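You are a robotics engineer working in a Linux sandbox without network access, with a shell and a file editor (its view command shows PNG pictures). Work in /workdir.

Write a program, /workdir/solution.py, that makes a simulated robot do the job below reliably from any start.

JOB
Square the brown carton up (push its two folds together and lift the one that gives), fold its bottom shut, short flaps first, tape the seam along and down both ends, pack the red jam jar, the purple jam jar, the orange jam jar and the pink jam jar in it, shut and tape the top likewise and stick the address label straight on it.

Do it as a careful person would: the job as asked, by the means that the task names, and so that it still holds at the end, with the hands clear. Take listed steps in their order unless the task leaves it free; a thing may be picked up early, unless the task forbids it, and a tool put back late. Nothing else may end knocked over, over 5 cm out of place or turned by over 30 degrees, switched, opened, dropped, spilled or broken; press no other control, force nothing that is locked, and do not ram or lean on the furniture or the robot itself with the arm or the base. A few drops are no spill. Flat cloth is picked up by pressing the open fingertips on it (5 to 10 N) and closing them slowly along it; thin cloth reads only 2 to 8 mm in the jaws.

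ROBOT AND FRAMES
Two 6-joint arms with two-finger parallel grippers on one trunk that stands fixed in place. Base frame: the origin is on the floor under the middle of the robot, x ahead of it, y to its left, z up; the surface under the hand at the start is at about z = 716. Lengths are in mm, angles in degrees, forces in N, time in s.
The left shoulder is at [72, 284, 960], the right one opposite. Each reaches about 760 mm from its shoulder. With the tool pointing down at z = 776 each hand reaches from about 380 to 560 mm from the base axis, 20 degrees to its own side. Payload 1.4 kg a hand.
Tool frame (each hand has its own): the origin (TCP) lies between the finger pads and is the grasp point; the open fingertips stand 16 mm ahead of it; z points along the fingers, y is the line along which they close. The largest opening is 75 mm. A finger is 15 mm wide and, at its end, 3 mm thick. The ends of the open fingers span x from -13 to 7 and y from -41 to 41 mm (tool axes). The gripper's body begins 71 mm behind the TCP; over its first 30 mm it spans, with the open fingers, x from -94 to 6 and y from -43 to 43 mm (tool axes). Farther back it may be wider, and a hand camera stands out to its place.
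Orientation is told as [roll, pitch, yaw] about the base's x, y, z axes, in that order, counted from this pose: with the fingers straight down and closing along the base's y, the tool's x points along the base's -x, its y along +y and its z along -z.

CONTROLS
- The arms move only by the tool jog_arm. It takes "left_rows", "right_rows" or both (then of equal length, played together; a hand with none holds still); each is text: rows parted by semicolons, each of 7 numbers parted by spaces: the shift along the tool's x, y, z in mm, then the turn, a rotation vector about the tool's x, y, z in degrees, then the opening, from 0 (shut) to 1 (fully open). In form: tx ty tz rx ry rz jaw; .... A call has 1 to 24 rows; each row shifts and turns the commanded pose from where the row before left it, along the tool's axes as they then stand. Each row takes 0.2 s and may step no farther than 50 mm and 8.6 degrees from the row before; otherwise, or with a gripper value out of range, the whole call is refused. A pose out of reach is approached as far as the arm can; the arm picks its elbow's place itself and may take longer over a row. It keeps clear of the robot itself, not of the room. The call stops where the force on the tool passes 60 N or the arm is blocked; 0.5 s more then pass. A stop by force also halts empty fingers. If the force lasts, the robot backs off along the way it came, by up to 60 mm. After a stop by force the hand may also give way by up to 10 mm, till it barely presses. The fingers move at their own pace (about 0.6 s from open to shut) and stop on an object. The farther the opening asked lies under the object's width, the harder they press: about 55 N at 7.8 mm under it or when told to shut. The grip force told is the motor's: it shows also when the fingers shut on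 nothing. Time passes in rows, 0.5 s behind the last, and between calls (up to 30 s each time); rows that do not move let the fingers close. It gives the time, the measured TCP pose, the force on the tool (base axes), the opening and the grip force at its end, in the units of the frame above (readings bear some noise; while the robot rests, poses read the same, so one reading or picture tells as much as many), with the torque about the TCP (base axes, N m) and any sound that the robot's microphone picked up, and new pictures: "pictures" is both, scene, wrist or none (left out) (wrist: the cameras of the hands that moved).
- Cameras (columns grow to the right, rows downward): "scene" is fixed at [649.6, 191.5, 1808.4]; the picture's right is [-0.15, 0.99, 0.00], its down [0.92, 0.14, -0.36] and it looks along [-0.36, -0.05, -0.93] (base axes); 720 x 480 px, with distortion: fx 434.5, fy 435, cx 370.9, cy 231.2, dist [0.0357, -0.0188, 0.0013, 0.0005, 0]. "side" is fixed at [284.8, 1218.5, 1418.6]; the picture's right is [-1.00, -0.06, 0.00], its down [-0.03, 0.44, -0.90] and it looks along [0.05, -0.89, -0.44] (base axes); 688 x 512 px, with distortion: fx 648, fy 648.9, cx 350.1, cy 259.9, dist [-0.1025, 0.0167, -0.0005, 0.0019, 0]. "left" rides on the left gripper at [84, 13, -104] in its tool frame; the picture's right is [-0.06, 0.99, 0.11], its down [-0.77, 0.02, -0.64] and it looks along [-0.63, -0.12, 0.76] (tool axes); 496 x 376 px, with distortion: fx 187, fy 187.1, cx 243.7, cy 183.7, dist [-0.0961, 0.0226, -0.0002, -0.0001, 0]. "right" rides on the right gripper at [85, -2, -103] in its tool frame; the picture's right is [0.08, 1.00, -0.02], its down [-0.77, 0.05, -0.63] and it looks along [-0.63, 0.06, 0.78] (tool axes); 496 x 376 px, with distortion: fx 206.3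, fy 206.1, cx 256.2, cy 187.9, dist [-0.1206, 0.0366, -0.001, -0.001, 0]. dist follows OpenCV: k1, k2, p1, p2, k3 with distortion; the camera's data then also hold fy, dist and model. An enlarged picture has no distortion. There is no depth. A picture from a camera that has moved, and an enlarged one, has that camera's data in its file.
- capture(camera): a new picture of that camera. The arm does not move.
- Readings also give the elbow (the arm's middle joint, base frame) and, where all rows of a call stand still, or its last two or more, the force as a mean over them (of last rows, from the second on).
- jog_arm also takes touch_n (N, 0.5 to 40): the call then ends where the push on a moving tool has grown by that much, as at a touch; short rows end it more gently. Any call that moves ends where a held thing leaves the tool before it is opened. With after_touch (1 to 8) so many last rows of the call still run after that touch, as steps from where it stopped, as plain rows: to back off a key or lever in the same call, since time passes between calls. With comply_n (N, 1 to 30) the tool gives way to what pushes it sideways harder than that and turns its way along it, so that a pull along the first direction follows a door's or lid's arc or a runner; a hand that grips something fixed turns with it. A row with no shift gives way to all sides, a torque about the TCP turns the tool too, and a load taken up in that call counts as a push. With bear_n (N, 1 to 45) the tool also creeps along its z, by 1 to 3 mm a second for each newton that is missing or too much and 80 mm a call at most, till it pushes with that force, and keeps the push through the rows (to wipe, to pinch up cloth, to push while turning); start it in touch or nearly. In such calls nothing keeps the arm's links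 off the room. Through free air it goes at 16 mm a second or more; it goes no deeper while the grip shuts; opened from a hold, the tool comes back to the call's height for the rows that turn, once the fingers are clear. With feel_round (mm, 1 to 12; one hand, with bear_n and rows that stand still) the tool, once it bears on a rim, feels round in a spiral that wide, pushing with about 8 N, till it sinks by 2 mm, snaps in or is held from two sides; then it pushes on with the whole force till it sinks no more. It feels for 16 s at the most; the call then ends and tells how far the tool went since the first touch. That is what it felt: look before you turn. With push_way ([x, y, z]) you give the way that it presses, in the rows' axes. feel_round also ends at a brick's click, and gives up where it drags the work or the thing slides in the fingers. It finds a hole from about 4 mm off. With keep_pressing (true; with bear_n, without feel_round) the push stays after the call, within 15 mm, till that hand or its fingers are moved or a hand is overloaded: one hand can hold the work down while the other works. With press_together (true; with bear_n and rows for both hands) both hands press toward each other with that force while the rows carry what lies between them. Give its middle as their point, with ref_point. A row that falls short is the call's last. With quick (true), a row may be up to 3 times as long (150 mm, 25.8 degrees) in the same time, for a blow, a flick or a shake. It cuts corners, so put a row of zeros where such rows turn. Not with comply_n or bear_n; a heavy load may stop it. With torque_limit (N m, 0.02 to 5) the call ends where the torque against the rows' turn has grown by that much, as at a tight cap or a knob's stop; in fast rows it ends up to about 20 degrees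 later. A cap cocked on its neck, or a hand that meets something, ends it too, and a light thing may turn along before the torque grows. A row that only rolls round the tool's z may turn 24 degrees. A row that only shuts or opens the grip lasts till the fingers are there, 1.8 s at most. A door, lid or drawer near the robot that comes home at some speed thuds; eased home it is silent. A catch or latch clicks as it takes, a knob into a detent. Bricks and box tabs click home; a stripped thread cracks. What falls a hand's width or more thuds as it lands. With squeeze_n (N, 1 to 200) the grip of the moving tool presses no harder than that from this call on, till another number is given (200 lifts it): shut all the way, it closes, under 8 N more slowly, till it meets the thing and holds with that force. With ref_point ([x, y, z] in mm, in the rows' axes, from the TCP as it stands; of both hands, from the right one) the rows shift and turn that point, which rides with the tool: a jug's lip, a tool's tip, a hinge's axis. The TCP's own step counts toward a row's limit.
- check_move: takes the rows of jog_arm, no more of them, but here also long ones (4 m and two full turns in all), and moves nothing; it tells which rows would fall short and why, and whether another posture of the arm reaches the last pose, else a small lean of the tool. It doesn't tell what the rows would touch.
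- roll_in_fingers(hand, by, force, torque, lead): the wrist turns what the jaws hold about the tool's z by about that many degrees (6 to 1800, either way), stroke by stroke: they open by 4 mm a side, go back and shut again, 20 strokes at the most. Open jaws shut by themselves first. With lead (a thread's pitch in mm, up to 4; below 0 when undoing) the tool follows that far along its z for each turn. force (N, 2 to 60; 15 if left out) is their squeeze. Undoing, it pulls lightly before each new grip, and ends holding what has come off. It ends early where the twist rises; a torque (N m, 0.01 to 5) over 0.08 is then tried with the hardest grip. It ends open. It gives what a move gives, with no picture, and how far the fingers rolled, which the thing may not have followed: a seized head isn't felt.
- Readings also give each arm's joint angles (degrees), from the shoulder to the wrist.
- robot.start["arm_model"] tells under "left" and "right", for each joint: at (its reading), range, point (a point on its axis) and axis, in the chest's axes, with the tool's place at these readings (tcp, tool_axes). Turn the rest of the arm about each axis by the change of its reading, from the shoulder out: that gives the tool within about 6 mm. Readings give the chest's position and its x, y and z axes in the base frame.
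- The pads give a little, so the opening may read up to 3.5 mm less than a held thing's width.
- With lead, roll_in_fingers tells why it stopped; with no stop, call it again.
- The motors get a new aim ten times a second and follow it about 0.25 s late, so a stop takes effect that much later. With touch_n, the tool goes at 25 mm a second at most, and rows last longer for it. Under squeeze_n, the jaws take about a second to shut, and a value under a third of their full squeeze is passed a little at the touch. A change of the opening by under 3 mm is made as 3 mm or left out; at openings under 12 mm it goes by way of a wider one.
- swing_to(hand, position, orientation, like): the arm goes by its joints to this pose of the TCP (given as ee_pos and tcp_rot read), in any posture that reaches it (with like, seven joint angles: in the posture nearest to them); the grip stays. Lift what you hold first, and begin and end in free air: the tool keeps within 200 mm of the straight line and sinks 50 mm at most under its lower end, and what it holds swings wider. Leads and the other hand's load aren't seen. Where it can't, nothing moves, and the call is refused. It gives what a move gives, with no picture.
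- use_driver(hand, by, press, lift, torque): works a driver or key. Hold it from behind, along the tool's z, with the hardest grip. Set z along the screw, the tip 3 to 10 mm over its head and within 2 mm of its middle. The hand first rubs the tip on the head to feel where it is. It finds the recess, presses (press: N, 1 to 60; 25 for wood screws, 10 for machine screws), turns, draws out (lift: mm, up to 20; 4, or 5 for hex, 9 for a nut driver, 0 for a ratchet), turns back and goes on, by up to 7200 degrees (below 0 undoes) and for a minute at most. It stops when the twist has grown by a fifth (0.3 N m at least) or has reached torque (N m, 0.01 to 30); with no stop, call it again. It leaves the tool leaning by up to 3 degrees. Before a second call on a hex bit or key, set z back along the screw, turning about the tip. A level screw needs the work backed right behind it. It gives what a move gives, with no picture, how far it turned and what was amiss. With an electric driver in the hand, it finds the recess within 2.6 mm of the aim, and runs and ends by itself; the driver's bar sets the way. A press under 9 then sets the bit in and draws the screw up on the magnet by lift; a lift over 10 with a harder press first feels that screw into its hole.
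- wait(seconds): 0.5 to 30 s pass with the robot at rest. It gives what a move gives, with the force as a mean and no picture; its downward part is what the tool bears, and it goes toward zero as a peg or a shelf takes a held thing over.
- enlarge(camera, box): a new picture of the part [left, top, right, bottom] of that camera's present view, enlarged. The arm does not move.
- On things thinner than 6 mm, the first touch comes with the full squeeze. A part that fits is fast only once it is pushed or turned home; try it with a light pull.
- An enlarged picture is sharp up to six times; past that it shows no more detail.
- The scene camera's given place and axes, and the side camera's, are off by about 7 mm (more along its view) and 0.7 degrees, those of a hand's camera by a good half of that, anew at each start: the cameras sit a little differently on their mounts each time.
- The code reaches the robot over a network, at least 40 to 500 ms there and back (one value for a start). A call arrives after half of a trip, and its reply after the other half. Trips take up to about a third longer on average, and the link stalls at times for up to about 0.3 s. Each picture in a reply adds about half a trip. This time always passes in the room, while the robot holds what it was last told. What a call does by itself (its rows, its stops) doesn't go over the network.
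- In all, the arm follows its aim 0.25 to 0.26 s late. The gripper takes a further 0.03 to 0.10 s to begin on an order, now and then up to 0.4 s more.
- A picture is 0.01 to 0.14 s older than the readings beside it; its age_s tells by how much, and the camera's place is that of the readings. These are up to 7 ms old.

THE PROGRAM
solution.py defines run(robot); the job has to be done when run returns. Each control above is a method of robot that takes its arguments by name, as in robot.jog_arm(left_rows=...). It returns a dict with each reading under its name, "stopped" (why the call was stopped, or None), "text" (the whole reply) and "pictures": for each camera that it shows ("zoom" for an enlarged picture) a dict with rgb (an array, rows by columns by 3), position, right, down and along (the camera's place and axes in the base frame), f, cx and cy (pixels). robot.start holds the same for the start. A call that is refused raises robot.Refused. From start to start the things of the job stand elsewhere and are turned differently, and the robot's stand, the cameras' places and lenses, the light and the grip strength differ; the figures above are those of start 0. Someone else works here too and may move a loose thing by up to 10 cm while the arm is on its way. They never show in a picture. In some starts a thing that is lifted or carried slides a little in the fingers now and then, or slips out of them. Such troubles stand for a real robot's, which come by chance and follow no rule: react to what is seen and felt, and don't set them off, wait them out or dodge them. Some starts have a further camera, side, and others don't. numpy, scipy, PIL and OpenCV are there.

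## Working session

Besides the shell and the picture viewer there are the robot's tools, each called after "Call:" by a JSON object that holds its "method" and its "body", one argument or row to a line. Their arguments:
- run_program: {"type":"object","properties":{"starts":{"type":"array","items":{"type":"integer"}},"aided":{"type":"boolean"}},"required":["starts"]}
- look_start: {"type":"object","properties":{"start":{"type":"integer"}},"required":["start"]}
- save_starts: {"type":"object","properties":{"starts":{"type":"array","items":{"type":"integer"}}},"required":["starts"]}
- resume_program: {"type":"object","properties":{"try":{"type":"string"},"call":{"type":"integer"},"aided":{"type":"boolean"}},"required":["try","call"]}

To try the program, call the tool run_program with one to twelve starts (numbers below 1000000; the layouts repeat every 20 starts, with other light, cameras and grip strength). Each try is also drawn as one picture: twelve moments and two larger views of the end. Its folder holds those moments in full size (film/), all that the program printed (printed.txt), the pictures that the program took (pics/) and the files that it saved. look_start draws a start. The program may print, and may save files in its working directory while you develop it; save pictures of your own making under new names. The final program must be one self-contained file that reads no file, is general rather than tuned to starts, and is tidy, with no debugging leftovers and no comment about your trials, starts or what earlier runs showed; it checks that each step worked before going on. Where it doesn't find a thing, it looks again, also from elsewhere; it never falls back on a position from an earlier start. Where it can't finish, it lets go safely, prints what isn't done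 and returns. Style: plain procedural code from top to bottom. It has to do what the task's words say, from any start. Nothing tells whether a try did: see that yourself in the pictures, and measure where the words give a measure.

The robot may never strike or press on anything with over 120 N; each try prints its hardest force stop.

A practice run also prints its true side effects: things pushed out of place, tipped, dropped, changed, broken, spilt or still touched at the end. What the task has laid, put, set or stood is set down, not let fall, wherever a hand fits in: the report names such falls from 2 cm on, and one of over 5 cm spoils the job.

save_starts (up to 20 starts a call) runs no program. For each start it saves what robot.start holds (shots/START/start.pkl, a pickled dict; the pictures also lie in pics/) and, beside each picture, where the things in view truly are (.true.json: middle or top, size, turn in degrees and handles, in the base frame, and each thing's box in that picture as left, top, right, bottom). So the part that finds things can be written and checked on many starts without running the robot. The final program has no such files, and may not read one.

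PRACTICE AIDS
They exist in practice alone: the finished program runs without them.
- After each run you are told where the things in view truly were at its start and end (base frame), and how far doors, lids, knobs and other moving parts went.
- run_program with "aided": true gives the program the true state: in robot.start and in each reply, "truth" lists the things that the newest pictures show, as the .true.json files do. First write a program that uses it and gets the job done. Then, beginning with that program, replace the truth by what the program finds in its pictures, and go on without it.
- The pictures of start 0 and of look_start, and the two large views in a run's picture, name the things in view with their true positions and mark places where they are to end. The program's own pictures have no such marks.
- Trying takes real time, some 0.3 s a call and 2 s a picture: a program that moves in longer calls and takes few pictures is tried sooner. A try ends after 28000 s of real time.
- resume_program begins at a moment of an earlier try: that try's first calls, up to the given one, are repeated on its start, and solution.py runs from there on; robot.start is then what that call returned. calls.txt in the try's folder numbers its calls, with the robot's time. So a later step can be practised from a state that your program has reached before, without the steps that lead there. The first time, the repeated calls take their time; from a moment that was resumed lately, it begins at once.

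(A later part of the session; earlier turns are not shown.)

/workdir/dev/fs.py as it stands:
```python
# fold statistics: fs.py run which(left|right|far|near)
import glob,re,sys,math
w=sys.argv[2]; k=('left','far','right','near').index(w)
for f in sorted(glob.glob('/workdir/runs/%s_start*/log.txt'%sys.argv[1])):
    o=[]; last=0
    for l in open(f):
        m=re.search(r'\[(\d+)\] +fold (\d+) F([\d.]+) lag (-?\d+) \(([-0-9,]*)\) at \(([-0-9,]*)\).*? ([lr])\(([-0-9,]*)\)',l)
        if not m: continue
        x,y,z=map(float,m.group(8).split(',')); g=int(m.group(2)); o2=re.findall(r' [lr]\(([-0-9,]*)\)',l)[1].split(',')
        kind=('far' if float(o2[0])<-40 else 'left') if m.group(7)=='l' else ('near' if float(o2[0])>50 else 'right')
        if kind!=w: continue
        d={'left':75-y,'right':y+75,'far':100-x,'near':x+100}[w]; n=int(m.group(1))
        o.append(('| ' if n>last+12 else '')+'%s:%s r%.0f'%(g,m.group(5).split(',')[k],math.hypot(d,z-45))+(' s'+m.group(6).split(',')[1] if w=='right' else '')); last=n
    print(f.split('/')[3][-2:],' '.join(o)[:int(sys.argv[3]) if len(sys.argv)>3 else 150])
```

```bash
cd /workdir && cat src/c_vision.py
```

```text
# ---------------------------------------------------------------- pictures

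def look(robot, camera, around=None, reach=250.0):
    """A picture with all that is needed to measure in it; the scene camera can enlarge the part around a point."""
    if around is None:
        picture = robot.capture(camera=camera)["pictures"][camera]
    else:
        whole = S["scene"]
        pixels = project(whole, around + reach * np.vstack([np.eye(3), -np.eye(3)]) @ whole["axes"].T)
        box = np.clip([pixels.min(axis=0), pixels.max(axis=0)], 0, whole["rgb"].shape[1::-1])
        picture = robot.enlarge(camera=camera, box=[int(edge) for edge in box.ravel()])["pictures"]["zoom"]
    view = {"camera": camera, "rgb": picture["rgb"], "middle": vec(picture["cx"], picture["cy"]),
            "focal": vec(picture["f"], picture.get("fy", picture["f"])), "dist": vec(*picture.get("dist", np.zeros(5))),
            "told": (vec(*picture["position"]), np.column_stack([picture[key] for key in ("right", "down", "along")])),
            "arms": {hand: (motor_angles(hand), opening(hand) / 75) for hand in HANDS}}
    keep_view(view)  #DEV
    return develop(view)


def camera_pose(view):
    """Where a camera truly was, by what is known of the joints' and the mounts' errors."""
    camera, (eye, A) = view["camera"], view["told"]
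    eye, A = eye + A @ S["mount"][camera][:3], A @ from_rotvec(S["mount"][camera][3:])
    if camera in HANDS:
        q = view["arms"][camera][0]
        (told, true), (T, R) = forward(camera, np.array([q, q + misread(camera, q)]))
        eye, A = rectified(camera, eye, A)
        eye, A = true + R @ T.T @ (eye - told), R @ T.T @ A
    return eye, A


def develop(view):
    """Adds the camera's true pose, the arms, and the colours as they differ from the table's."""
    view["eye"], view["axes"] = camera_pose(view)
    spheres = np.vstack([balls(hand, q + misread(hand, q), jaw) for hand, (q, jaw) in view["arms"].items()])
    view["balls"] = spheres[norm(spheres[:, :3] - view["eye"]) > spheres[:, 3] + 30]
    light = np.log(cv2.GaussianBlur(view["rgb"].astype(np.float32), (0, 0), 0.8) + 4)
    hues = np.dstack([light[..., 0] - light[..., 1], light[..., 1] - light[..., 2], light.mean(axis=2)])
    view["tint"] = S["tint"].get(view["camera"], vec(-0.07, 0.2, 4.6))
    seen = sample(hues, project(view, table_grid(np.arange(280, 620, 8), np.arange(-400, 500, 8))))
    seen = seen[np.abs(seen - view["tint"]) @ vec(1, 0.3, 0.1) < (0.1 if view["camera"] in S["tint"] else 0.3)]
    if len(seen) > 300:
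        cool = seen[:, 0] - seen[:, 1] / 3
        view["tint"] = np.median(seen[np.abs(cool - np.percentile(cool, 25)) < 0.04], axis=0)
    view["hues"] = hues - view["tint"]
    return view


def table_grid(xs, ys, height=0.0):
    return np.stack(np.meshgrid(xs, ys, [S["table"] + height], indexing="ij"), axis=-1)[:, :, 0]


def project(view, points):
    """The pixels of points; not a number for those behind the camera or far to its side."""
    d = (points - view["eye"]) @ view["axes"]
    depth = np.where(d[..., 2] > 0.38 * norm(d), d[..., 2], np.nan)
    x, y, (k1, k2, p1, p2, k3) = d[..., 0] / depth, d[..., 1] / depth, view["dist"]
    r = x * x + y * y
    g = 1 + r * (k1 + r * (k2 + r * k3))
    bent = np.stack([x * g + 2 * p1 * x * y + p2 * (r + 2 * x * x), y * g + p1 * (r + 2 * y * y) + 2 * p2 * x * y], axis=-1)
    return view["middle"] + view["focal"] * bent


def sample(image, pixels):
    """An image's values at a grid of pixels; not a number outside it."""
    pixels = np.nan_to_num(pixels, nan=-9).astype(np.float32)
    return cv2.remap(image.astype(np.float32, copy=False), pixels[..., 0], pixels[..., 1], cv2.INTER_LINEAR, borderValue=(np.nan,) * 3)


def hidden(view, points, spare=3.0):
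    """Which points an arm hides."""
    rays, middles = points - view["eye"], view["balls"][:, :3] - view["eye"]
    along = unit(rays) @ middles.T
    nearest = np.clip(along, 0, norm(rays)[..., None])
    return (norm(middles) ** 2 - 2 * along * nearest + nearest ** 2 < (view["balls"][:, 3] + spare) ** 2).any(axis=-1)


def in_sight(view, points):
    pixels = project(view, points)
    return ((pixels > 4) & (pixels < vec(*view["rgb"].shape[1::-1]) - 5)).all(axis=-1) & ~hidden(view, points)


# Each colour test is above zero for its colour.

def brown(hues):
    return np.minimum(hues[..., 0] / 0.35, (hues[..., 0] + hues[..., 1]) / 0.58) - 0.5


def card(hues):
    return np.minimum(brown(hues), 0.65 - hues[..., 1])


def green(hues):
    return np.minimum(0.085 - np.abs(hues[..., 0] - hues[..., 1] / 3), 0.3 - np.abs(hues[..., 1])) * 6


def red(hues):
    return np.minimum(hues[..., 0] - 0.55, hues[..., 0] - hues[..., 1] - 0.48)


def yellow(hues):
    return hues[..., 1] - 0.6


def white(hues):
    return np.minimum(hues[..., 2] - 0.22, 0.3 - np.abs(hues[..., 0] + hues[..., 1]))


# ---------------------------------------------------------------- finding things

CELL = 4.0
MAP_X, MAP_Y = np.arange(60, 900, CELL), np.arange(-720, 760, CELL)


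def from_above(view, colour, height=0.0):
    """A map of the table as if all in view lay at one height: 1 for the colour, -1 for others, 0 where it isn't seen."""
    points = table_grid(MAP_X, MAP_Y, height)
    return (np.nan_to_num(np.clip(8 * colour(sample(view["hues"], project(view, points))), -1, 1)) * ~hidden(view, points)).astype(np.float32)


def stamp(shape, yaw, reach):
    """A shape, given as a function of its own x and y, drawn on the map's cells."""
    x, y = np.mgrid[-reach:reach + 1:CELL, -reach:reach + 1:CELL]
    return shape(x * cos(yaw) + y * sin(yaw), y * cos(yaw) - x * sin(yaw)).astype(np.float32)


def oblong(x, y, length, width):
    return 1.0 * ((np.abs(x) < length / 2) & (np.abs(y) < width / 2))


def best_match(seen, shape, yaws, reach):
    """How well a shape of signed weights fits a map at best (1 is perfect), and its x, y and yaw there."""
    found = []
    for yaw in yaws:
        weights = stamp(shape, yaw, reach)
        _, score, _, (j, i) = cv2.minMaxLoc(cv2.filter2D(seen, -1, weights / np.abs(weights).sum(), borderType=cv2.BORDER_CONSTANT))
        found.append((score, MAP_X[i], MAP_Y[j], yaw))
    score, *place = max(found)
    return score, vec(*place)


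def pierced(view, points, slabs):
    """Which rays from the camera through the points meet a slab."""
    middles, A, halves = slabs
    start = np.einsum("sj,sjk->sk", view["eye"] - middles, A)
    way = np.einsum("nj,sjk->nsk", points - view["eye"], A) + 1e-9
    one, two = (-halves - start) / way, (halves - start) / way
    return (np.maximum(np.minimum(one, two).max(axis=2), 0) < np.maximum(one, two).min(axis=2)).any(axis=1)


def covered(view, slabs, spare=4.0):
    """A map of where slabs hide the table."""
    points = table_grid(MAP_X, MAP_Y)
    return pierced(view, points.reshape(-1, 3), (*slabs[:2], slabs[2] + spare)).reshape(points.shape[:2])


def on_slabs(slabs, which, local):
    return slabs[0][which] + np.einsum("njk,nk->nj", slabs[1][which], local)


def outline_marks(view, colour, slabs, reach):
    """Points on the slabs' outline, each with the nearest edge of the image across it: slab, place on it, normal, pixel."""
    rim = [(k, *(side * np.eye(3)[1 - run]), *np.eye(3)[run], t)
           for k, half in enumerate(slabs[2]) for run in (0, 1) for side in (1, -1)
           for t in np.linspace(-half[run], half[run], 3 + int(half[run] / 4.5))[1:-1]]
    rim = np.array(rim)
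    which, out, run = rim[:, 0].astype(int), rim[:, 1:4], rim[:, 4:7]
    local = out * slabs[2][which] + run * rim[:, 7:]
    across = unit(np.cross(np.einsum("nj,njk->nk", on_slabs(slabs, which, local) - view["eye"], slabs[1][which]), run))
    across *= np.sign((across * out).sum(axis=1))[:, None]
    local[:, 2] = np.sign(across[:, 2]) * slabs[2][which, 2]
    points, beside = on_slabs(slabs, which, local), on_slabs(slabs, which, local + across / 4)
    keep = in_sight(view, points) & ~pierced(view, beside, slabs) & ~pierced(view, on_slabs(slabs, which, local + 5 * across), slabs)
    which, local, run, points, beside = which[keep], local[keep], run[keep], points[keep], beside[keep]
    if not keep.any():
        return which, local, np.zeros((0, 2)), np.zeros((0, 2))
    pixels = project(view, points)
    normal = unit(project(view, on_slabs(slabs, which, local + run)) - pixels)[:, ::-1] * (1, -1)
    normal *= 4 * ((project(view, beside) - pixels) * normal).sum(axis=1)[:, None]
    steps = np.linspace(-reach, reach, 41)
    values = colour(sample(view["hues"], pixels[:, None] + steps[:, None] * normal[:, None]))
    before, after = values[:, :-1], values[:, 1:]
    edges = np.where((before > 0) & (after <= 0), steps[:-1] + before / (before - after + 1e-9) * reach / 20, np.inf)
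    edge = edges[np.arange(len(edges)), np.abs(edges).argmin(axis=1)]
    pixels += np.where(np.isfinite(edge), edge, np.nan)[:, None] * normal
    steps = np.linspace(-4, 4, 17)
    for _ in range(2):
        hues = sample(view["hues"], pixels[:, None] + steps[:, None] * unit(normal)[:, None])
        fall = np.maximum(-np.diff(np.clip(colour(hues) + 0.5, 0, 1.3) * np.exp(hues[..., 2])), 1e-4) ** 3
        pixels += (fall @ (steps[1:] - 0.25) / fall.sum(axis=1))[:, None] * unit(normal)
    return which, local, normal, pixels


def misfit(view, slabs, marks):
    """How many millimetres each mark lies outside its edge."""
    which, local, normal, pixels = marks
    return ((project(view, on_slabs(slabs, which, local)) - pixels) * normal).sum(axis=1) / (normal ** 2).sum(axis=1)


def fit(views, colour, model, guess, doubt, reaches):
    """Fits the numbers of a model of slabs to the outline of a colour. Gives them, their covariance and the share of the outline found."""
    numbers, free = guess.astype(float), np.flatnonzero(doubt)
    for reach in reaches:
        marks = [outline_marks(view, colour, model(numbers), reach) for view in views]

        def misses(trial):
            slabs = model(trial)
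            return np.concatenate([misfit(view, slabs, found) for view, found in zip(views, marks)])

        miss = misses(numbers)
        slopes = np.column_stack([misses(numbers + 0.1 * np.eye(len(guess))[k]) - miss for k in free]) / 0.1
        seen = np.isfinite(slopes).all(axis=1)
        miss, slopes, change = miss[seen], slopes[seen], np.zeros(len(free))
        for width in (reach, reach / 2, reach / 3, reach / 4, reach / 4):
            weighted = slopes.T / (1 + ((miss + slopes @ change) / width) ** 2) ** 2 / (2 + reach)
            cover = np.linalg.inv(weighted @ slopes + np.diag(1 / doubt[free] ** 2))
            change = -cover @ (weighted @ miss + (numbers - guess)[free] / doubt[free] ** 2)
        numbers[free] += change
    draw_fit(views, model(numbers), marks)  #DEV
    return numbers, cover, (np.abs(miss + slopes @ change) < 2.5).sum() / max(len(seen), 12)


# ---------------------------------------------------------------- the carton

# The carton's numbers: the middle of its front wall, its turn (yaw, tip, roll), the angle between its walls,
# and the angles of the bottom flaps and the top flaps on the front, right, back and left wall.
PLACE, YAW, TIP, ROLL, SKEW, BOTTOM, TOP = slice(0, 3), 3, 4, 5, 6, slice(7, 11), slice(11, 15)
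CARD = 3.5
HALF_LONG, HALF_SHORT, HALF_HIGH, FLAP = 101.75, 76.75, 48.2, 76.2


def carton_axes(numbers):
    return about(2, numbers[YAW]) @ about(0, numbers[TIP]) @ about(1, numbers[ROLL])


def carton_slabs(numbers):
    """The four walls and eight flaps as middles, axes and half sizes."""
    skew = numbers[SKEW]
    rise, long, short = vec(cos(skew), 0, sin(skew)), 100 + sin(skew) * CARD / 2, 75 + sin(skew) * CARD / 2
    layer = UP * CARD * max(cos(skew), 0) ** 2
    middles = np.array([0 * X, long * X + short * rise, 2 * short * rise + layer, short * rise - long * X + layer])
    A = about(1, -vec(0, skew, 180, 180 + skew))
    widths, hinges = vec(100, 75, 100, 75), HALF_HIGH - vec(0, 3.8, 0, 3.8)
    slabs = [(middles, A, np.column_stack([widths, hinges, np.full(4, CARD / 2)]))]
    for end, angles in ((-1, numbers[BOTTOM]), (1, numbers[TOP])):
        F = A @ about(0, end * angles)
        slabs.append((middles + end * (hinges[:, None] * Y + FLAP / 2 * F[..., 1]), F,
                      np.column_stack([widths - 3, np.full(4, FLAP / 2), np.full(4, CARD / 2)])))
    middles, A, halves = map(np.concatenate, zip(*slabs))
    return numbers[PLACE] + middles @ carton_axes(numbers).T, carton_axes(numbers) @ A, halves


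def upper_face(numbers):
    """The upper face of the flat carton, as slabs without thickness."""
    middles, A, halves = (part[[2, 3, 6, 7, 10, 11]] for part in carton_slabs(numbers))
    return middles + UP * CARD / 2, A, halves * (1, 1, 0.01)


def find_flat_carton(view):
    """The numbers of the flat carton in a picture of the whole table, or None."""
    score, (x, y, yaw) = best_match(from_above(view, card), lambda x, y: 3 * oblong(x, y, 350, 249) - 2 * oblong(x, y, 382, 281),
                                    np.arange(-150, -30, 3), 240)
    if score < 0.5:
        return None
    guess = np.r_[x - 75 * cos(yaw), y - 75 * sin(yaw), S["table"] + CARD / 2, yaw, 0, 0, 2, np.zeros(8)]
    return fit([view], brown, upper_face, guess, np.r_[20, 20, 0, 5, np.zeros(11)], (16, 10))[0]


# ---------------------------------------------------------------- the other things

# In the tape gun's own axes: x from the handle to the nose, z up as it lies, counted from the middle of the tape's width.
GUN_HEIGHT, HUB, HANDLE, ROLLER = 25.0, vec(37, 11, 0), vec(-91, -17, 0), vec(142, -48, 0)
GUN_BALLS = np.array([(x, -17, 0, 17) for x in range(-145, -20, 24)] + [(37 + 27 * cos(k), 11 + 27 * sin(k), 2, 30) for k in range(0, 360, 45)]
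                     + [(-25, -20, -8, 20), (70, -42, -8, 20), (105, -25, 0, 24), (128, -52, 0, 25), (138, -42, 0, 22)], float)
FEEDER_HEIGHT, TRAY_FLOOR = 75.0, 5.5
JAR_SHAPE = 2.84       # a jar's height over its lid's radius


def joined(*parts):
    return tuple(map(np.concatenate, zip(*parts)))


def slab(middle, A, half):
    return middle[None], A[None], vec(*half)[None]


def disc(middle, radius, A=np.eye(3)):
    return np.tile(middle, (8, 1)), A @ about(2, np.arange(0, 180, 22.5)), np.tile(vec(radius, radius / 5, 0.1), (8, 1))


def lying(place, height):
    """The middle and axes of a thing at x, y and yaw on the table."""
    return vec(*place[:2], S["table"] + height), about(2, place[2])


def gun_red(middle, A):
    return joined(slab(middle + A @ HANDLE, A, (66, 11.5, 10)), disc(middle + A @ (HUB + 25 * UP), 36.5, A))


def gun_boxes(place):
    middle, A = lying(place, GUN_HEIGHT)
    return [(middle + A @ at, A, half) for at, half in ((HANDLE, vec(68, 14, 16)), (HUB, vec(52, 52, 33)), (vec(115, -40, 0), vec(40, 32, 28)))]


def find_gun(robot, view):
    def shape(x, y):
        off = np.hypot(x - HUB[0], y - HUB[1])
        return 1.5 * (off < 36) - 0.5 * (off < 52) + 2 * oblong(x + 91, y + 17, 130, 24) - 0.5 * oblong(x + 91, y + 17, 150, 56)

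    score, place = best_match(from_above(view, red, 38), shape, np.arange(-180, 180, 5), 172)
    if score > 0.55:
        near = look(robot, "scene", lying(place, 30)[0], 190) if view["camera"] == "scene" else view
        place, cover, share = fit([near], red, lambda x: gun_red(*lying(x, GUN_HEIGHT)), place, vec(10, 10, 5), (10, 5, 3))
        log("gun", fm(place, 1), "%.2f %.2f %.2f" % (score, share, cover[2, 2]))  #DEV
        return place if share > 0.6 and cover[2, 2] < 1 else None


def find_label(robot, view, height=FEEDER_HEIGHT, around=None):
    """The label's place at a height; once it has been seen, it is sought only around where it should be."""
    seen, around = from_above(view, white, height), S.get("label") if around is None else around
    if around is not None:
        seen[norm(table_grid(MAP_X, MAP_Y)[..., :2] - around[:2]) > 185] = -1
    score, place = best_match(seen, lambda x, y: 1.7 * oblong(x, y, 114, 76) - 0.7 * oblong(x, y, 146, 112), np.arange(-85, 95, 5), 96)
    if score > 0.55:
        near = look(robot, "scene", lying(place, height)[0], 120) if view["camera"] == "scene" else view
        place, _, share = fit([near], white, lambda x: slab(*lying(x, height), (57, 38, 0.1)), place, vec(10, 10, 5), (8, 4, 3))
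        log("label", fm(place, 1), "%.2f %.2f" % (score, share))  #DEV
        return place if share > 0.72 else None


def feeder_boxes(place):
    middle, A = lying(place, FEEDER_HEIGHT)
    return [(middle + A @ vec(26, 0, -38), A, vec(60, 61, 38)), (middle, A, vec(57, 38, 1))]


def tray_boxes(place):
    return [(*lying(place, 8), vec(place[3], place[3], 16) / 2)]


def find_tray(_, view):
    seen = -from_above(view, green, 10) * (S["on table"] > 0)
    seen[covered(view, carton_slabs(S["carton"])) | (MAP_Y > 100)] = -1
    found = []
    for size in range(172, 220, 8):
        score, place = best_match(seen, lambda x, y: 4 * oblong(x, y, size, size) - 3 * oblong(x, y, size + 28, size + 28), np.arange(-45, 45, 3), 168)
        found.append((score, *place, size - 8))
    log("tray", fm(max(found), 2))  #DEV
    return vec(*max(found)[1:]) if max(found)[0] > 0.5 else None


def find_lids(view, around, reach, height, radii=np.arange(21, 28, 0.5), clearness=0.48):
    """The round edges of a lid's size near a place, as x, y, z and radius, the clearest first."""
    steps, (x, y), found = np.arange(-reach, reach + 1.0), np.mgrid[-30:31, -30:31], []
    points = table_grid(around[0] + steps, around[1] + steps, height)
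    light = cv2.GaussianBlur(np.log(sample(view["rgb"], project(view, points)) + 10), (0, 0), 0.6)
    edges = np.nan_to_num(((np.gradient(light, axis=0) + 1j * np.gradient(light, axis=1)) ** 2).sum(axis=2))
    edges /= np.abs(edges) + 0.01
    for radius in radii:
        ring = np.exp(-(np.hypot(x, y) - radius) ** 2 + 2j * np.arctan2(y, x))
        score = (cv2.filter2D(edges.real, -1, ring.real) + cv2.filter2D(edges.imag, -1, ring.imag)) / np.abs(ring).sum()
        peaks = (score > clearness) & (score == cv2.dilate(score, np.ones((9, 9))))
        found += [(value, *point, radius) for value, point in zip(score[peaks], points[peaks])]
    lids = []
    for value, *lid in sorted(found, reverse=True):
        if all(norm(known[:2] - lid[:2]) > 40 for known in lids):
            tell_lid(view, value, lid)  #DEV
            lids.append(vec(*lid))
    return lids


def largest_patch(mask):
    """The corners, in x and y, of the hull round a map's largest patch."""
    patch = max(cv2.findContours(mask.astype(np.uint8), cv2.RETR_EXTERNAL, cv2.CHAIN_APPROX_SIMPLE)[0], key=cv2.contourArea, default=None)
    if patch is None or cv2.contourArea(patch) * CELL ** 2 < 12000:
        return np.zeros((0, 2))
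    return cv2.approxPolyDP(cv2.convexHull(patch), 2, True)[:, 0, ::-1] * CELL + (MAP_X[0], MAP_Y[0])


def find_placard(view, known):
    """A box that holds the placard, leaning back from the line of its foot."""
    pale = from_above(view, lambda hues: np.minimum(hues[..., 0] - hues[..., 1] / 3 - 0.05, -yellow(hues))) > 0
    pale &= ~known & (S["on table"] > 8) & (MAP_X > 500)[:, None]
    corners = largest_patch(cv2.morphologyEx(cv2.medianBlur(pale.astype(np.uint8), 7), cv2.MORPH_OPEN, np.ones((7, 7))))
    sides = [(one, two) for one, two in zip(corners, np.roll(corners, 1, axis=0)) if abs(one[1] - two[1]) > 180]
    if not sides:
        return [(vec(800, 0, S["table"]), np.eye(3), vec(200, 600, 280))]
    one, two = sorted(min(sides, key=lambda side: side[0][0] + side[1][0]), key=lambda corner: corner[1])
    A = about(2, atan(*(two - one)[::-1]) - 90) @ about(1, 15)
    return [(vec(*(one + two) / 2, S["table"]) + A @ vec(60, 0, 150), A, vec(60, norm(two - one) / 2 + 15, 150))]


def find_cloth(view):
    corners = largest_patch((from_above(view, yellow) > 0) & (S["on table"] > 0) & (MAP_X > 500)[:, None])
    if len(corners) < 3:
        return []
    middle, size, yaw = cv2.minAreaRect(corners.astype(np.float32))
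    return [(*lying((*middle, yaw), 8), vec(*size, 16) / 2)]


def find_bench():
    """A box for the higher furniture that begins at the table's right end."""
    top = table_grid(MAP_X, MAP_Y)[S["on table"] > 0]
    right, left = (top[np.abs(top[:, 1] - y) < CELL, 0].min() for y in (-250, 350))
    A = about(2, atan(right - left, 600))
    return [(A @ vec(400, (top @ A)[:, 1].min() - 295, S["table"]), A, vec(700, 300, 175))]


def distance_inside(mask):
    inner, outer = (cv2.distanceTransform(part.astype(np.uint8), cv2.DIST_L2, 5) for part in (mask, ~mask))
    return (inner - outer) * CELL


def on_map(chart, points):
    i, j = (np.clip(np.rint((points[..., k] - axis[0]) / CELL).astype(int), 0, len(axis) - 1) for k, axis in enumerate((MAP_X, MAP_Y)))
    return chart[i, j]


def find_table(view):
    """A map of how far each place lies inside the table's edge."""
    bare = cv2.medianBlur(from_above(view, green), 3) > 0
    count, labels, sizes, _ = cv2.connectedComponentsWithStats(cv2.morphologyEx(bare.astype(np.uint8), cv2.MORPH_OPEN, np.ones((3, 3))))
    middle = np.unique(labels[(MAP_X > 300) & (MAP_X < 650)][:, np.abs(MAP_Y) < 380])
    bare = np.isin(labels, [k for k in middle if k and sizes[k, cv2.CC_STAT_AREA] > 300])
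    hull = cv2.fillConvexPoly(np.zeros(bare.shape, np.uint8), cv2.convexHull(np.argwhere(bare)[:, ::-1].astype(np.int32)), 1)
    return distance_inside(hull > 0)
```

```bash
cd /workdir && ls tries 2>/dev/null | tail -30; ls; for s in 41 46 47 48 49 51 52 53 54 57 58 60; do echo "== $s"; grep -E "TROUBLE|ALL DONE|Not done" */091_start$s/printed.txt | cut -c1-150 | head -8; done
```

```text
__pycache__
dev
mk
out
pics
runs
shots
solution.py
src
start0
v
== 41
Not done: shut and tape the top, put the tape gun back, stick the label on.
== 46
Not done: shut and tape the top, put the tape gun back, stick the label on.
== 47
== 48
Not done: shut and tape the top, put the tape gun back, stick the label on.
== 49
== 51
Not done: shut and tape the bottom, turn the carton over, set the carton straight, pack the red jam jar, pack the purple jam jar, pack the orange jam 
== 52
Not done: shut and tape the top, put the tape gun back, stick the label on.
== 53
Not done: lay the tape gun ready, square the carton up, stand the carton up, shut and tape the bottom, turn the carton over, set the carton straight, 
== 54
Not done: shut and tape the top, put the tape gun back, stick the label on.
== 57
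Not done: shut and tape the top, put the tape gun back, stick the label on.
== 58
Not done: shut and tape the bottom, turn the carton over, set the carton straight, pack the red jam jar, pack the purple jam jar, pack the orange jam 
== 60
Not done: shut and tape the bottom, turn the carton over, set the carton straight, pack the red jam jar, pack the purple jam jar, pack the orange jam 
```

```bash
cd /workdir && cat dev/f; cat dev/rs; ls runs/091_start41; for s in 41 46 48 51 52 53 54 57 58 60; do echo "== $s"; grep -hE "TROUBLE" runs/091_start$s/*.txt | cut -c1-170 | head -5; done
```

```text
#!/bin/bash
# usage: f run start nth before [after]   (terse log round the nth TROUBLE)
cd /workdir; dev/t "$@" | grep -v "~lean\|HANDS" | sed 's/ ytrs ([-0-9,]*)//; s/([-0-9_,]*)(/(/; s/ ERR.*//; s/  */ /g; s/ hand : row [0-9]* //; s/the arm would meet the other arm/MEET/; s/shut_and_tape:[0-9]* //; s/ g2[12]\..*//' | cut -c1-150
#!/bin/bash
# usage: rs "RUN/START@CALL ..." "statements"
cd /workdir
python3 - "$@" <<'P'
import sys
ms,st=sys.argv[1:3]
M=[]
for m in ms.split():
    r,c=m.replace("/","_start").split("@")
    clock=[float(l.split()[1]) for l in open(f"runs/{r}/calls.txt") if l.split()[0]==c][0]
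    M.append((clock,r,int(c)))
body="\n".join("        "+l for l in st.split("\n"))
open('/tmp/drv.py','w').write(f'''

def run(robot):
    robot = begin(robot, min({M!r}, key=lambda m: abs(m[0] - robot.start["clock"]))[1:])
    try:
{body}
    except Trouble as t:
        log("TROUBLE", t, where(t))
    print("calls", DEV["n"], "real", round(time.time() - DEV["t0"]))
''')
print(M)
P
./mk dev/d2.py /tmp/drv.py
calls.txt
film
film.png
fits.pkl
log.txt
moves.pkl
pics
printed.txt
solution.py
state
views
== 41
[520] TROUBLE the flap does not fold shut_and_tape:2219 fold_flaps:1771 fold:1677
[559] TROUBLE the flap does not fold shut_and_tape:2219 fold_flaps:1771 fold:1677
[598] TROUBLE the flap does not fold shut_and_tape:2219 fold_flaps:1771 fold:1677
[635] TROUBLE the flap does not fold shut_and_tape:2219 fold_flaps:1771 fold:1677
== 46
[507] TROUBLE the flap does not fold shut_and_tape:2219 fold_flaps:1771 fold:1677
[552] TROUBLE the flap does not fold shut_and_tape:2219 fold_flaps:1771 fold:1677
[598] TROUBLE the flap does not fold shut_and_tape:2219 fold_flaps:1771 fold:1677
[637] TROUBLE the flap does not fold shut_and_tape:2219 fold_flaps:1771 fold:1677
== 48
[524] TROUBLE row 1 (row 1: the arm would meet the robot's body; short by 24.0 mm and 2.0 degrees) shut_and_tape:2220 tape_seam:1905 take_gun:1830 work:1148 move:378 play
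[580] TROUBLE row 1 (row 1: the arm would meet the robot's body; short by 22.0 mm and 2.0 degrees) shut_and_tape:2220 tape_seam:1905 take_gun:1830 work:1148 move:378 play
[636] TROUBLE row 1 (row 1: the arm would meet the robot's body; short by 25.0 mm and 3.0 degrees) shut_and_tape:2220 tape_seam:1905 take_gun:1830 work:1148 move:378 play
[691] TROUBLE row 1 (row 1: the arm would meet the robot's body; short by 26.0 mm and 3.0 degrees) shut_and_tape:2220 tape_seam:1905 take_gun:1830 work:1148 move:378 play
== 51
[239] TROUBLE row 1 (row 1: the arm would meet the other arm; short by 28.0 mm and 0.0 degrees) shut_and_tape:2220 tape_seam:1907 tape_near_half:1869 home_in:1171 work:11
[307] TROUBLE row 1 (row 1: the arm would meet the other arm; short by 23.0 mm and 0.0 degrees) shut_and_tape:2220 tape_seam:1907 tape_near_half:1869 home_in:1171 work:11
[374] TROUBLE row 1 (row 1: the arm would meet the other arm; short by 18.0 mm and 0.0 degrees) shut_and_tape:2220 tape_seam:1907 tape_near_half:1870 home_in:1160 work:11
[440] TROUBLE row 1 (row 1: the arm would meet the other arm; short by 21.0 mm and 1.0 degrees) shut_and_tape:2220 tape_seam:1907 tape_near_half:1870 home_in:1160 work:11
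== 52
[334] TROUBLE stopped in row 9 (right hand): the held thing left the tool; the commanded pose is now the measured one <lambda>:2261 pack_jar:2051 take_jar:2046 work:1148 
[530] TROUBLE the flap does not fold shut_and_tape:2219 fold_flaps:1771 fold:1677
[568] TROUBLE the flap does not fold shut_and_tape:2219 fold_flaps:1771 fold:1677
[606] TROUBLE the flap does not fold shut_and_tape:2219 fold_flaps:1771 fold:1677
[642] TROUBLE the flap does not fold shut_and_tape:2219 fold_flaps:1771 fold:1677
== 53
[79] TROUBLE stopped in row 1 (left hand): the arm was blocked (arm near the robot's body); the commanded pose is now the measured one ready_gun:2209 lay_gun:1848 work:11
[97] TROUBLE row 1 (row 1: the arm would meet the robot's body; short by 21.0 mm and 2.0 degrees) ready_gun:2208 take_gun:1830 work:1148 move:378 play:263
[112] TROUBLE row 1 (row 1: the arm would meet the robot's body; short by 30.0 mm and 5.0 degrees) ready_gun:2208 take_gun:1830 work:1148 move:378 play:263
[127] TROUBLE row 1 (row 1: the arm would meet the robot's body; short by 30.0 mm and 5.0 degrees) ready_gun:2208 take_gun:1830 work:1148 move:378 play:263
== 54
[515] TROUBLE the flap does not fold shut_and_tape:2219 fold_flaps:1771 fold:1677
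[560] TROUBLE the flap does not fold shut_and_tape:2219 fold_flaps:1771 fold:1677
[600] TROUBLE the flap does not fold shut_and_tape:2219 fold_flaps:1771 fold:1677
[644] TROUBLE the flap does not fold shut_and_tape:2219 fold_flaps:1771 fold:1677
== 57
[499] TROUBLE the flap does not fold shut_and_tape:2219 fold_flaps:1771 fold:1677
[540] TROUBLE the flap does not fold shut_and_tape:2219 fold_flaps:1771 fold:1677
[591] TROUBLE the flap does not fold shut_and_tape:2219 fold_flaps:1771 fold:1677
[805] TROUBLE the tape did not run from end to end shut_and_tape:2220 tape_seam:1919
== 58
[348] TROUBLE the tape did not run from end to end shut_and_tape:2220 tape_seam:1919
[394] TROUBLE the carton was not found shut_and_tape:2219 fold_flaps:1761 approach:1181 see_standing:1431 see_carton:1284
[412] TROUBLE the carton was not found shut_and_tape:2215 see_flaps:1644 see_standing:1431 see_carton:1284
[430] TROUBLE the carton was not found shut_and_tape:2215 see_flaps:1644 see_standing:1431 see_carton:1284
== 60
[257] TROUBLE row 1 (row 1: the arm would meet the other arm; short by 21.0 mm and 0.0 degrees) shut_and_tape:2220 tape_seam:1907 tape_near_half:1870 home_in:1160 work:11
[338] TROUBLE stopped in row 16 (left hand): the held thing left the tool; the commanded pose is now the measured one shut_and_tape:2220 tape_seam:1906 reach:1143 swing:4
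[396] TROUBLE the tape gun was not found shut_and_tape:2220 tape_seam:1905 take_gun:1829 approach:1181 see_gun:1799 search:1044
[453] TROUBLE the tape gun was not found shut_and_tape:2220 tape_seam:1905 take_gun:1829 approach:1181 see_gun:1799 search:1044
```

```bash
cd /workdir && ls runs | tail -40 | tr '\n' ' '; echo; grep -n -A2 "^def left_folder" runs/090_start45/solution.py runs/091_start41/solution.py | cut -c1-260; python3 dev/fs.py 090 left | cut -c1-200 | head -40; python3 dev/fs.py 091 left | cut -c1-200 | head -50
```

```text
084_start23 085_start23 086_start23 087_start32 087_start34 087_start38 087_start40 088_start34 089_start38 089_start42 089_start43 089_start45 089_start50 089_start51 089_start53 089_start54 090_start42 090_start43 090_start44 090_start45 090_start51 090_start53 090_start54 090_start55 090_start56 090_start57 090_start59 090_start60 091_start41 091_start46 091_start47 091_start48 091_start49 091_start51 091_start52 091_start53 091_start54 091_start57 091_start58 091_start60 
runs/090_start45/solution.py:1590:def left_folder(angle, force):
runs/090_start45/solution.py-1591-    return bearing_down(flap_push("left", vec(0, HALF_SHORT, HALF_HIGH), Y, angle, np.interp(angle, (-30, 10, 90), (53, 59, 56)), lean(-Y, 37, -X), force))
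runs/090_start45/solution.py-1592-
--
runs/091_start41/solution.py:1603:def left_folder(angle, force):
runs/091_start41/solution.py-1604-    return bearing_down(flap_push("left", vec(0, HALF_SHORT, HALF_HIGH), Y, angle, np.interp(angle, (-30, 10, 90), (53, 59, 56)), lean(-Y, 37, -X), force))
runs/091_start41/solution.py-1605-
42 | 24:21 r48 24:25 r47 58:68 r43 88:90 r41 | 88:82 r55 | 24:16 r50 24:17 r50 58:59 r43 88:90 r40
43 | 24:26 r58 58:59 r53 88:89 r50 | 88:84 r46 | 88:83 r48 | 24:18 r54 24:18 r54 24:19 r54 24:20 r54 58:60 r43 88:90 r41
44 | 24:26 r53 58:59 r51 88:90 r47 | 24:20 r59 58:58 r51 88:90 r47
45 | 24:23 r52 24:24 r52 58:64 r48 88:90 r47 | 24:20 r51 24:20 r51 24:22 r50 58:60 r47 88:90 r45
51 
53 | 24:-35 r81 58:-35 r68 90:-35 r61
54 | 24:29 r60 24:32 r60 24:34 r59 58:67 r56 88:90 r53
55 | 24:27 r64 24:28 r64 58:57 r60 88:85 r57 | 24:21 r57 58:55 r42 88:90 r40
56 | 24:23 r57 58:58 r55 88:90 r50 | 88:85 r40 | 88:86 r41 | 88:84 r42
57 | 24:27 r54 58:62 r50 88:90 r47 | 88:90 r59 | 24:18 r58 24:18 r58 24:21 r58 24:26 r57 58:63 r52 88:90 r49 | 88:90 r51 | 88:90 r52 | 88:90 r53 88:90 r5
59 | 24:31 r55 24:33 r55 58:72 r51 88:90 r48 | 24:22 r55 24:23 r55 24:25 r55 24:25 r55 58:62 r50 88:90 r47
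60 | 24:23 r55 58:58 r50 88:90 r47 | 88:90 r57 | 88:90 r59 | 24:22 r54 24:22 r54 24:22 r54 24:23 r54 58:63 r48 88:90 r44
41 | 24:23 r53 58:54 r50 88:87 r47 | 24:16 r46 58:6 r6 58:6 r6 58:6 r6 58:6 r6 | 24:18 r49 58:6 r6 | 24:19 r48 58:7 r6 | 58:8 r6
46 | 24:23 r55 58:54 r51 88:86 r48 | 24:16 r47 58:2 r6 58:2 r6 58:2 r6 58:2 r6 | 24:16 r50 58:2 r6 58:2 r6 58:2 r6 58:2 r6 | 24:17 r49 58:2 r6 58:2 r6 58
47 | 24:19 r55 58:46 r50 88:77 r47 | 24:14 r49 58:53 r45 88:90 r41
48 | 24:23 r59 58:61 r54 88:90 r51 | 24:21 r57 58:61 r44 88:90 r41 | 88:88 r47 | 88:88 r48 | 88:88 r47
49 | 24:22 r57 58:57 r52 88:90 r49 | 24:20 r59 58:54 r47 88:90 r44
51 | 24:22 r53 58:57 r49 88:90 r47 | 88:81 r54 | 88:80 r57 | 88:79 r57
52 | 24:22 r54 58:51 r50 88:85 r46 | 24:14 r48 58:4 r6 | 24:16 r52 58:6 r6 | 58:7 r6 | 58:7 r6
53 
54 | 24:23 r54 58:54 r51 88:88 r48 | 24:18 r49 58:3 r5 58:3 r5 58:3 r5 58:3 r5 | 24:17 r50 58:3 r6 58:3 r5 58:3 r5 58:3 r5 | 24:18 r48 58:3 r5 | 24:18 r4
57 | 24:22 r55 58:53 r51 88:88 r46 | 24:18 r54 58:18 r24 58:9 r11 | 58:15 r22 58:11 r14 88:8 r6 | 88:27 r88 88:27 r88 88:27 r88 88:27 r88 | 58:53 r45 88:
58 | 24:24 r59 58:60 r52 88:90 r49
60 | 24:22 r54 58:53 r49 88:90 r44 | 88:83 r42 | 88:81 r42 | 88:84 r44
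```

```bash
cd /workdir && grep -n -A5 "^def bearing_down" runs/090_start45/solution.py runs/091_start41/solution.py | cut -c1-220; diff <(sed -n '/^def fold(/,/^def spread\|^def crease/p' runs/090_start45/solution.py) <(sed -n '/^def fold(/,/^def spread/p' src/g_fold.py) | cut -c1-200; dev/f 091 41 1 14 2
```

```text
runs/090_start45/solution.py:1551:def bearing_down(one):
runs/090_start45/solution.py-1552-    """A hold whose push also bears down a little, so that the carton neither tips nor slides."""
runs/090_start45/solution.py-1553-    return pushing(one, one[4] - 0.3 * norm(one[4][:2]) * UP)
runs/090_start45/solution.py-1554-
runs/090_start45/solution.py-1555-
runs/090_start45/solution.py-1556-def far_pinch(jaw, force=0.0):
--
runs/091_start41/solution.py:1558:def bearing_down(one):
runs/091_start41/solution.py-1559-    """A hold whose push is turned a little downward, so that the carton neither tips nor slides."""
runs/091_start41/solution.py-1560-    level, down = one[4] * (1, 1, 0), -one[4][2]
runs/091_start41/solution.py-1561-    return pushing(one, unit(level) * max(norm(level) - 0.3 * down, 0) - UP * (down + 0.3 * norm(level)))
runs/091_start41/solution.py-1562-
runs/091_start41/solution.py-1563-
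11a12
>         note_flap(which, last)
15c16
<             lag = last - atan(finger @ inward, finger[2])
---
>             lag = wrap(last - atan(finger @ inward, finger[2]))
22c23
<         note_flap(which, last - lag)
---
>     note_flap(which, goal - lag)
25c26
< def crease_near_flap(robot):
---
> def spread_long_flaps(robot):
[484] see 1 (395,18,772) y33 sk91 (0,90,2,90) (0.93)
[484] off -5
[486] @ short (397,21,773) y32 sk91 (1,94,1,96) L(434,-37,95) F(-1,0,-6) g75 R(340,-126,193) F(-1,-1,2) g41
[488] see 2 (396,18,772) y33 t91 r0 sk91 (-2,90,4,90) (0.91)
[495] @ bent (397,21,773) y32 sk91 (1,95,19,96) L(434,-37,95) F(-1,0,-6) g74 R(365,-146,163) F(-7,-1,4) g38
[501] fold 66 F6.8 lag 0 (1,102,66,102) at (2,2,3) r(-2,-33,73) l(2,8,39) F(1,2,-7) F(0,0,-4)
[505] @ out (397,21,773) y32 sk91 (1,90,90,90) L(371,55,210) F(0,1,1) g0 R(451,-73,102) F(0,2,-13) g0
[505] flat (1,2,-2)
[507] see 2 (399,21,772) y33 t89 r0 sk91 (0,90,90,90) (0.81)
[512] fold 24 F6.5 lag 6 (16,90,90,90) at (-2,1,0) l(2,67,90) r(-3,-27,53) F(0,-6,-3) F(2,6,-15)
[514] fold 58 F7.1 lag 229 (6,90,90,90) at (-2,1,0) l(-5,78,50) r(-3,-29,53) F(-1,-10,-9) F(2,3,-15)
[516] fold 58 F10.0 lag 227 (6,90,90,90) at (-2,1,0) l(-5,79,49) r(-3,-29,53) F(-1,-10,-12) F(2,4,-15)
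[518] fold 58 F10.0 lag 227 (6,90,90,90) at (-2,1,0) l(-5,79,49) r(-3,-29,53) F(-1,-10,-12) F(2,4,-15)
[520] fold 58 F10.0 lag 227 (6,90,90,90) at (-2,1,0) l(-5,79,49) r(-3,-29,53) F(-1,-10,-12) F(2,4,-15)
[520] TROUBLE the flap does not fold fold_flaps:1771 fold:1677
[528] see 3 (396,18,772) y33 sk92 (58,90,90,90) (0.88,0.83)
[531] see 3 (397,18,772) y33 sk92 (4,90,90,90) (0.87,0.96,0.80,0.86,0.65)
```

```bash
cd /workdir && mkdir -p out/c16a && cp src/*.py out/c16a/ && cat dev/ed.py | head -40; grep -h "@ held" runs/09[01]_start*/log.txt | sed 's/ ERR.*//; s/  */ /g' | cut -c1-190 | head -60
```

```text
import glob
def F(k): return glob.glob('/workdir/src/%s_*.py'%k)[0] if len(k)==1 else '/workdir/'+k
def rep(k,a,b,n=1):
    s=open(F(k)).read(); assert s.count(a)>=1 and (n==0 or s.count(a)==n),(k,a,s.count(a)); open(F(k),'w').write(s.replace(a,b))
def fn(k,name,text):
    "replace (or delete) a top-level function"
    import re
    s=open(F(k)).read(); m=re.search(r'^def %s\(.*?(?=^\S|\Z)'%name,s,re.S|re.M); assert m,name
    tail=s[m.end():]; body=text.strip('\n')
    open(F(k),'w').write((s[:m.start()]+(body+'\n\n\n' if body else '')+tail).rstrip('\n')+'\n')
[277] @ held (400,87,842) y39 t90 r-0 sk91 (2,-0,nan,nan)(90,90,88,90) L(391,94,243) F(-1,2,2) g0 R(460,56,180) F(0,2,-16) g0
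[349] @ held (402,94,842) y36 t90 r-0 sk91 (3,-0,nan,nan)(90,90,89,90) L(394,97,245) F(-0,0,1) g0 R(462,58,178) F(0,1,-16) g0
[646] @ held (407,85,768) y35 t90 r0 sk89 (90,90,90,nan)(90,90,89,90) L(406,90,175) F(-0,0,0) g0 R(469,49,104) F(0,2,-16) g0
[219] @ held (336,30,850) y41 t90 r0 sk88 (nan,1,-0,nan)(88,90,90,90) L(334,31,247) F(-1,1,1) g0 R(408,-4,176) F(-0,1,-16) g0
[293] @ held (352,29,850) y38 t90 r-0 sk90 (0,1,nan,nan)(90,90,89,90) L(346,34,246) F(-0,1,1) g0 R(415,-4,176) F(0,1,-16) g0
[361] @ held (360,35,850) y38 t90 r-0 sk90 (0,1,nan,nan)(90,90,89,90) L(356,42,245) F(-0,1,1) g0 R(422,-0,176) F(0,1,-16) g0
[653] @ held (363,36,776) y36 t90 r0 sk90 (90,90,90,nan)(90,90,88,90) L(362,44,174) F(-0,0,-0) g0 R(422,3,102) F(-0,-1,-15) g0
[213] @ held (363,28,852) y31 t90 r0 sk90 (nan,1,1,nan)(90,90,89,90) L(358,29,244) F(-1,2,2) g0 R(422,-16,177) F(-0,2,-17) g0
[516] @ held (371,26,778) y31 t90 r-0 sk90 (90,90,90,nan)(90,90,89,90) L(370,30,172) F(-1,1,2) g0 R(429,-18,104) F(0,1,-16) g0
[225] @ held (373,84,847) y31 t90 r-0 sk91 (5,0,nan,nan)(90,90,89,90) L(365,88,246) F(-0,1,1) g0 R(427,40,176) F(0,2,-16) g0
[507] @ held (379,73,774) y31 t90 r0 sk89 (90,90,90,nan)(90,90,89,90) L(376,74,175) F(-0,1,1) g0 R(435,29,102) F(0,1,-16) g0
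[231] @ held (389,72,838) y33 t89 r0 sk92 (12,0,nan,nan)(90,90,88,90) L(377,78,243) F(-1,2,2) g0 R(444,30,178) F(0,2,-16) g0
[272] @ held (391,105,833) y35 t89 r0 sk90 (nan,1,-2,nan)(88,90,90,90) L(390,111,247) F(0,0,-0) g0 R(458,62,176) F(-1,2,-16) g0
[548] @ held (405,93,760) y36 t90 r0 sk90 (90,90,90,nan)(89,90,90,90) L(404,97,176) F(0,-0,-1) g0 R(469,49,104) F(-0,3,-17) g0
[222] @ held (364,26,835) y38 t90 r0 sk89 (nan,0,-2,nan)(88,90,90,90) L(359,27,248) F(-0,0,0) g0 R(429,-17,177) F(-0,4,-17) g0
[329] @ held (389,21,835) y35 t90 r-0 sk90 (-1,0,nan,nan)(89,90,90,90) L(382,19,249) F(-0,-0,0) g0 R(451,-25,177) F(0,3,-17) g0
[387] @ held (377,19,835) y35 t90 r0 sk90 (-3,0,nan,nan)(90,90,89,90) L(368,20,248) F(-0,0,1) g0 R(436,-24,177) F(0,3,-17) g0
[445] @ held (381,23,835) y35 t90 r0 sk90 (-2,0,nan,nan)(89,90,90,90) L(374,20,247) F(-0,0,1) g0 R(442,-24,177) F(0,3,-17) g0
[212] @ held (374,31,848) y29 t90 r-0 sk88 (nan,1,1,nan)(90,90,89,90) L(373,38,243) F(-1,2,2) g0 R(437,-13,176) F(0,2,-16) g0
[330] @ held (381,47,848) y28 t90 r0 sk88 (2,nan,-3,nan)(90,90,90,90) L(382,52,244) F(-0,1,1) g0 R(440,-9,176) F(1,3,-17) g0
[627] @ held (382,36,774) y32 t90 r-0 sk92 (90,90,90,nan)(90,90,89,90) L(378,43,174) F(0,-1,-2) g0 R(445,-7,102) F(0,2,-16) g0
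[840] @ held (379,32,774) y31 t90 r-0 sk92 (90,90,90,nan)(90,90,90,90) L(369,37,177) F(1,-3,-3) g0 R(437,-18,103) F(1,4,-17) g0
[910] @ held (388,44,774) y32 t90 r-0 sk92 (90,90,90,nan)(90,90,90,90) L(379,50,178) F(1,-3,-3) g0 R(448,-5,102) F(1,4,-17) g0
[1039] @ held (386,40,774) y29 t90 r-0 sk92 (90,90,90,nan)(90,90,90,90) L(372,45,179) F(1,-4,-4) g0 R(442,-13,103) F(1,4,-17) g0
[218] @ held (390,99,848) y34 t90 r-0 sk89 (5,0,nan,nan)(90,90,89,90) L(386,106,244) F(-1,2,2) g0 R(452,61,177) F(-0,2,-17) g0
[500] @ held (403,95,774) y33 t90 r-0 sk90 (90,90,90,nan)(87,90,90,90) L(401,95,173) F(-0,1,2) g0 R(468,45,103) F(-0,3,-17) g0
[227] @ held (348,70,840) y41 t90 r0 sk89 (-0,0,nan,nan)(90,90,89,90) L(344,78,245) F(-0,1,1) g0 R(410,37,175) F(0,2,-16) g0
[348] @ held (362,82,840) y36 t90 r-0 sk89 (3,nan,-3,nan)(90,90,90,90) L(357,83,247) F(-0,0,0) g0 R(422,39,174) F(1,3,-16) g0
[435] @ held (351,92,840) y39 t90 r0 sk89 (3,nan,-3,nan)(90,90,90,90) L(350,92,245) F(-1,2,2) g0 R(415,50,175) F(0,3,-17) g0
[726] @ held (360,70,766) y37 t90 r-0 sk91 (90,90,90,nan)(90,90,89,90) L(358,73,173) F(-1,2,2) g0 R(419,31,100) F(0,1,-16) g0
[232] @ held (382,28,848) y30 t90 r-0 sk89 (nan,1,2,nan)(90,90,89,90) L(382,31,246) F(-0,1,1) g0 R(442,-19,176) F(0,2,-16) g0
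[219] @ held (381,34,848) y29 t90 r-0 sk89 (nan,0,-0,nan)(90,90,89,90) L(381,41,245) F(-0,1,1) g0 R(440,-11,175) F(0,2,-16) g0
[223] @ held (382,23,847) y31 t90 r-0 sk89 (nan,0,3,nan)(90,90,89,90) L(383,26,248) F(-0,0,0) g0 R(444,-23,174) F(-0,1,-16) g0
[492] @ held (392,20,773) y32 t90 r0 sk91 (90,90,90,nan)(90,90,89,90) L(391,24,170) F(-1,1,1) g0 R(451,-24,100) F(-0,1,-16) g0
[224] @ held (383,26,850) y29 t90 r-0 sk90 (nan,-1,3,nan)(90,90,89,90) L(379,27,245) F(-0,0,1) g0 R(440,-23,177) F(0,2,-16) g0
[514] @ held (381,26,776) y33 t90 r-0 sk90 (90,90,90,nan)(90,90,89,90) L(379,24,173) F(-0,1,1) g0 R(440,-20,103) F(0,2,-16) g0
[570] @ held (381,26,776) y33 t90 r-0 sk90 (90,90,90,nan)(90,90,89,90) L(381,25,173) F(-1,1,1) g0 R(441,-21,103) F(0,2,-16) g0
[626] @ held (381,26,776) y33 t90 r-0 sk90 (90,90,90,nan)(90,90,89,90) L(381,24,174) F(-1,1,1) g0 R(441,-20,103) F(0,1,-16) g0
[681] @ held (381,26,776) y33 t90 r-0 sk90 (90,90,90,nan)(90,90,89,90) L(381,25,174) F(-1,1,1) g0 R(440,-19,103) F(-0,1,-15) g0
[221] @ held (381,69,834) y29 t90 r-0 sk90 (nan,0,-0,nan)(90,90,89,90) L(381,72,244) F(-0,1,1) g0 R(442,20,178) F(0,2,-17) g0
[506] @ held (385,59,760) y28 t90 r-0 sk90 (90,90,90,nan)(90,90,89,90) L(384,61,174) F(-0,-0,-0) g0 R(443,9,105) F(0,2,-16) g0
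[222] @ held (327,5,852) y42 t90 r-0 sk90 (nan,1,0,nan)(90,90,89,90) L(323,10,245) F(-0,1,1) g0 R(393,-26,178) F(-0,2,-17) g0
[289] @ held (325,6,852) y42 t90 r-0 sk90 (2,nan,nan,-1)(90,90,89,90) L(320,10,245) F(-0,1,1) g0 R(393,-26,177) F(-1,2,-16) g0
[357] @ held (321,5,852) y41 t90 r-0 sk90 (3,nan,nan,-1)(90,90,89,90) L(315,8,245) F(-0,0,1) g0 R(388,-29,177) F(-1,2,-16) g0
[423] @ held (323,7,852) y41 t90 r-0 sk90 (2,nan,nan,-1)(90,90,89,90) L(320,10,246) F(-0,1,1) g0 R(391,-26,178) F(-0,2,-17) g0
[222] @ held (383,28,836) y30 t90 r0 sk89 (nan,0,2,nan)(90,90,89,90) L(383,35,246) F(0,1,0) g0 R(445,-15,177) F(0,2,-16) g0
[234] @ held (397,50,839) y32 t90 r0 sk88 (3,0,nan,nan)(90,90,89,90) L(396,55,246) F(-0,1,1) g0 R(458,8,178) F(-0,2,-16) g0
[220] @ held (374,24,848) y31 t90 r-0 sk88 (nan,1,1,nan)(90,90,89,90) L(375,28,246) F(-1,1,1) g0 R(438,-21,177) F(0,2,-16) g0
[638] @ held (393,23,774) y30 t90 r0 sk91 (90,90,90,nan)(90,90,89,90) L(390,25,173) F(-1,1,1) g0 R(450,-24,103) F(0,2,-16) g0
[223] @ held (383,28,837) y30 t90 r-0 sk89 (nan,0,1,nan)(53,90,90,90) L(378,29,246) F(-0,0,1) g0 R(450,-20,179) F(-0,3,-17) g0
[236] @ held (351,66,840) y44 t90 r-0 sk89 (nan,0,3,nan)(90,90,89,90) L(347,70,246) F(-0,1,1) g0 R(419,36,175) F(-0,1,-16) g0
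[315] @ held (368,62,840) y39 t90 r-0 sk90 (-1,nan,6,nan)(90,90,89,90) L(363,65,246) F(-1,2,2) g0 R(433,26,174) F(-0,1,-16) g0
[385] @ held (372,62,840) y38 t90 r-0 sk90 (-1,nan,6,nan)(90,90,89,90) L(370,65,247) F(-1,1,1) g0 R(436,25,175) F(-0,1,-16) g0
[442] @ held (370,56,840) y37 t90 r-0 sk90 (-2,nan,5,nan)(90,90,89,90) L(365,61,245) F(-1,2,1) g0 R(431,18,174) F(0,1,-16) g0
```

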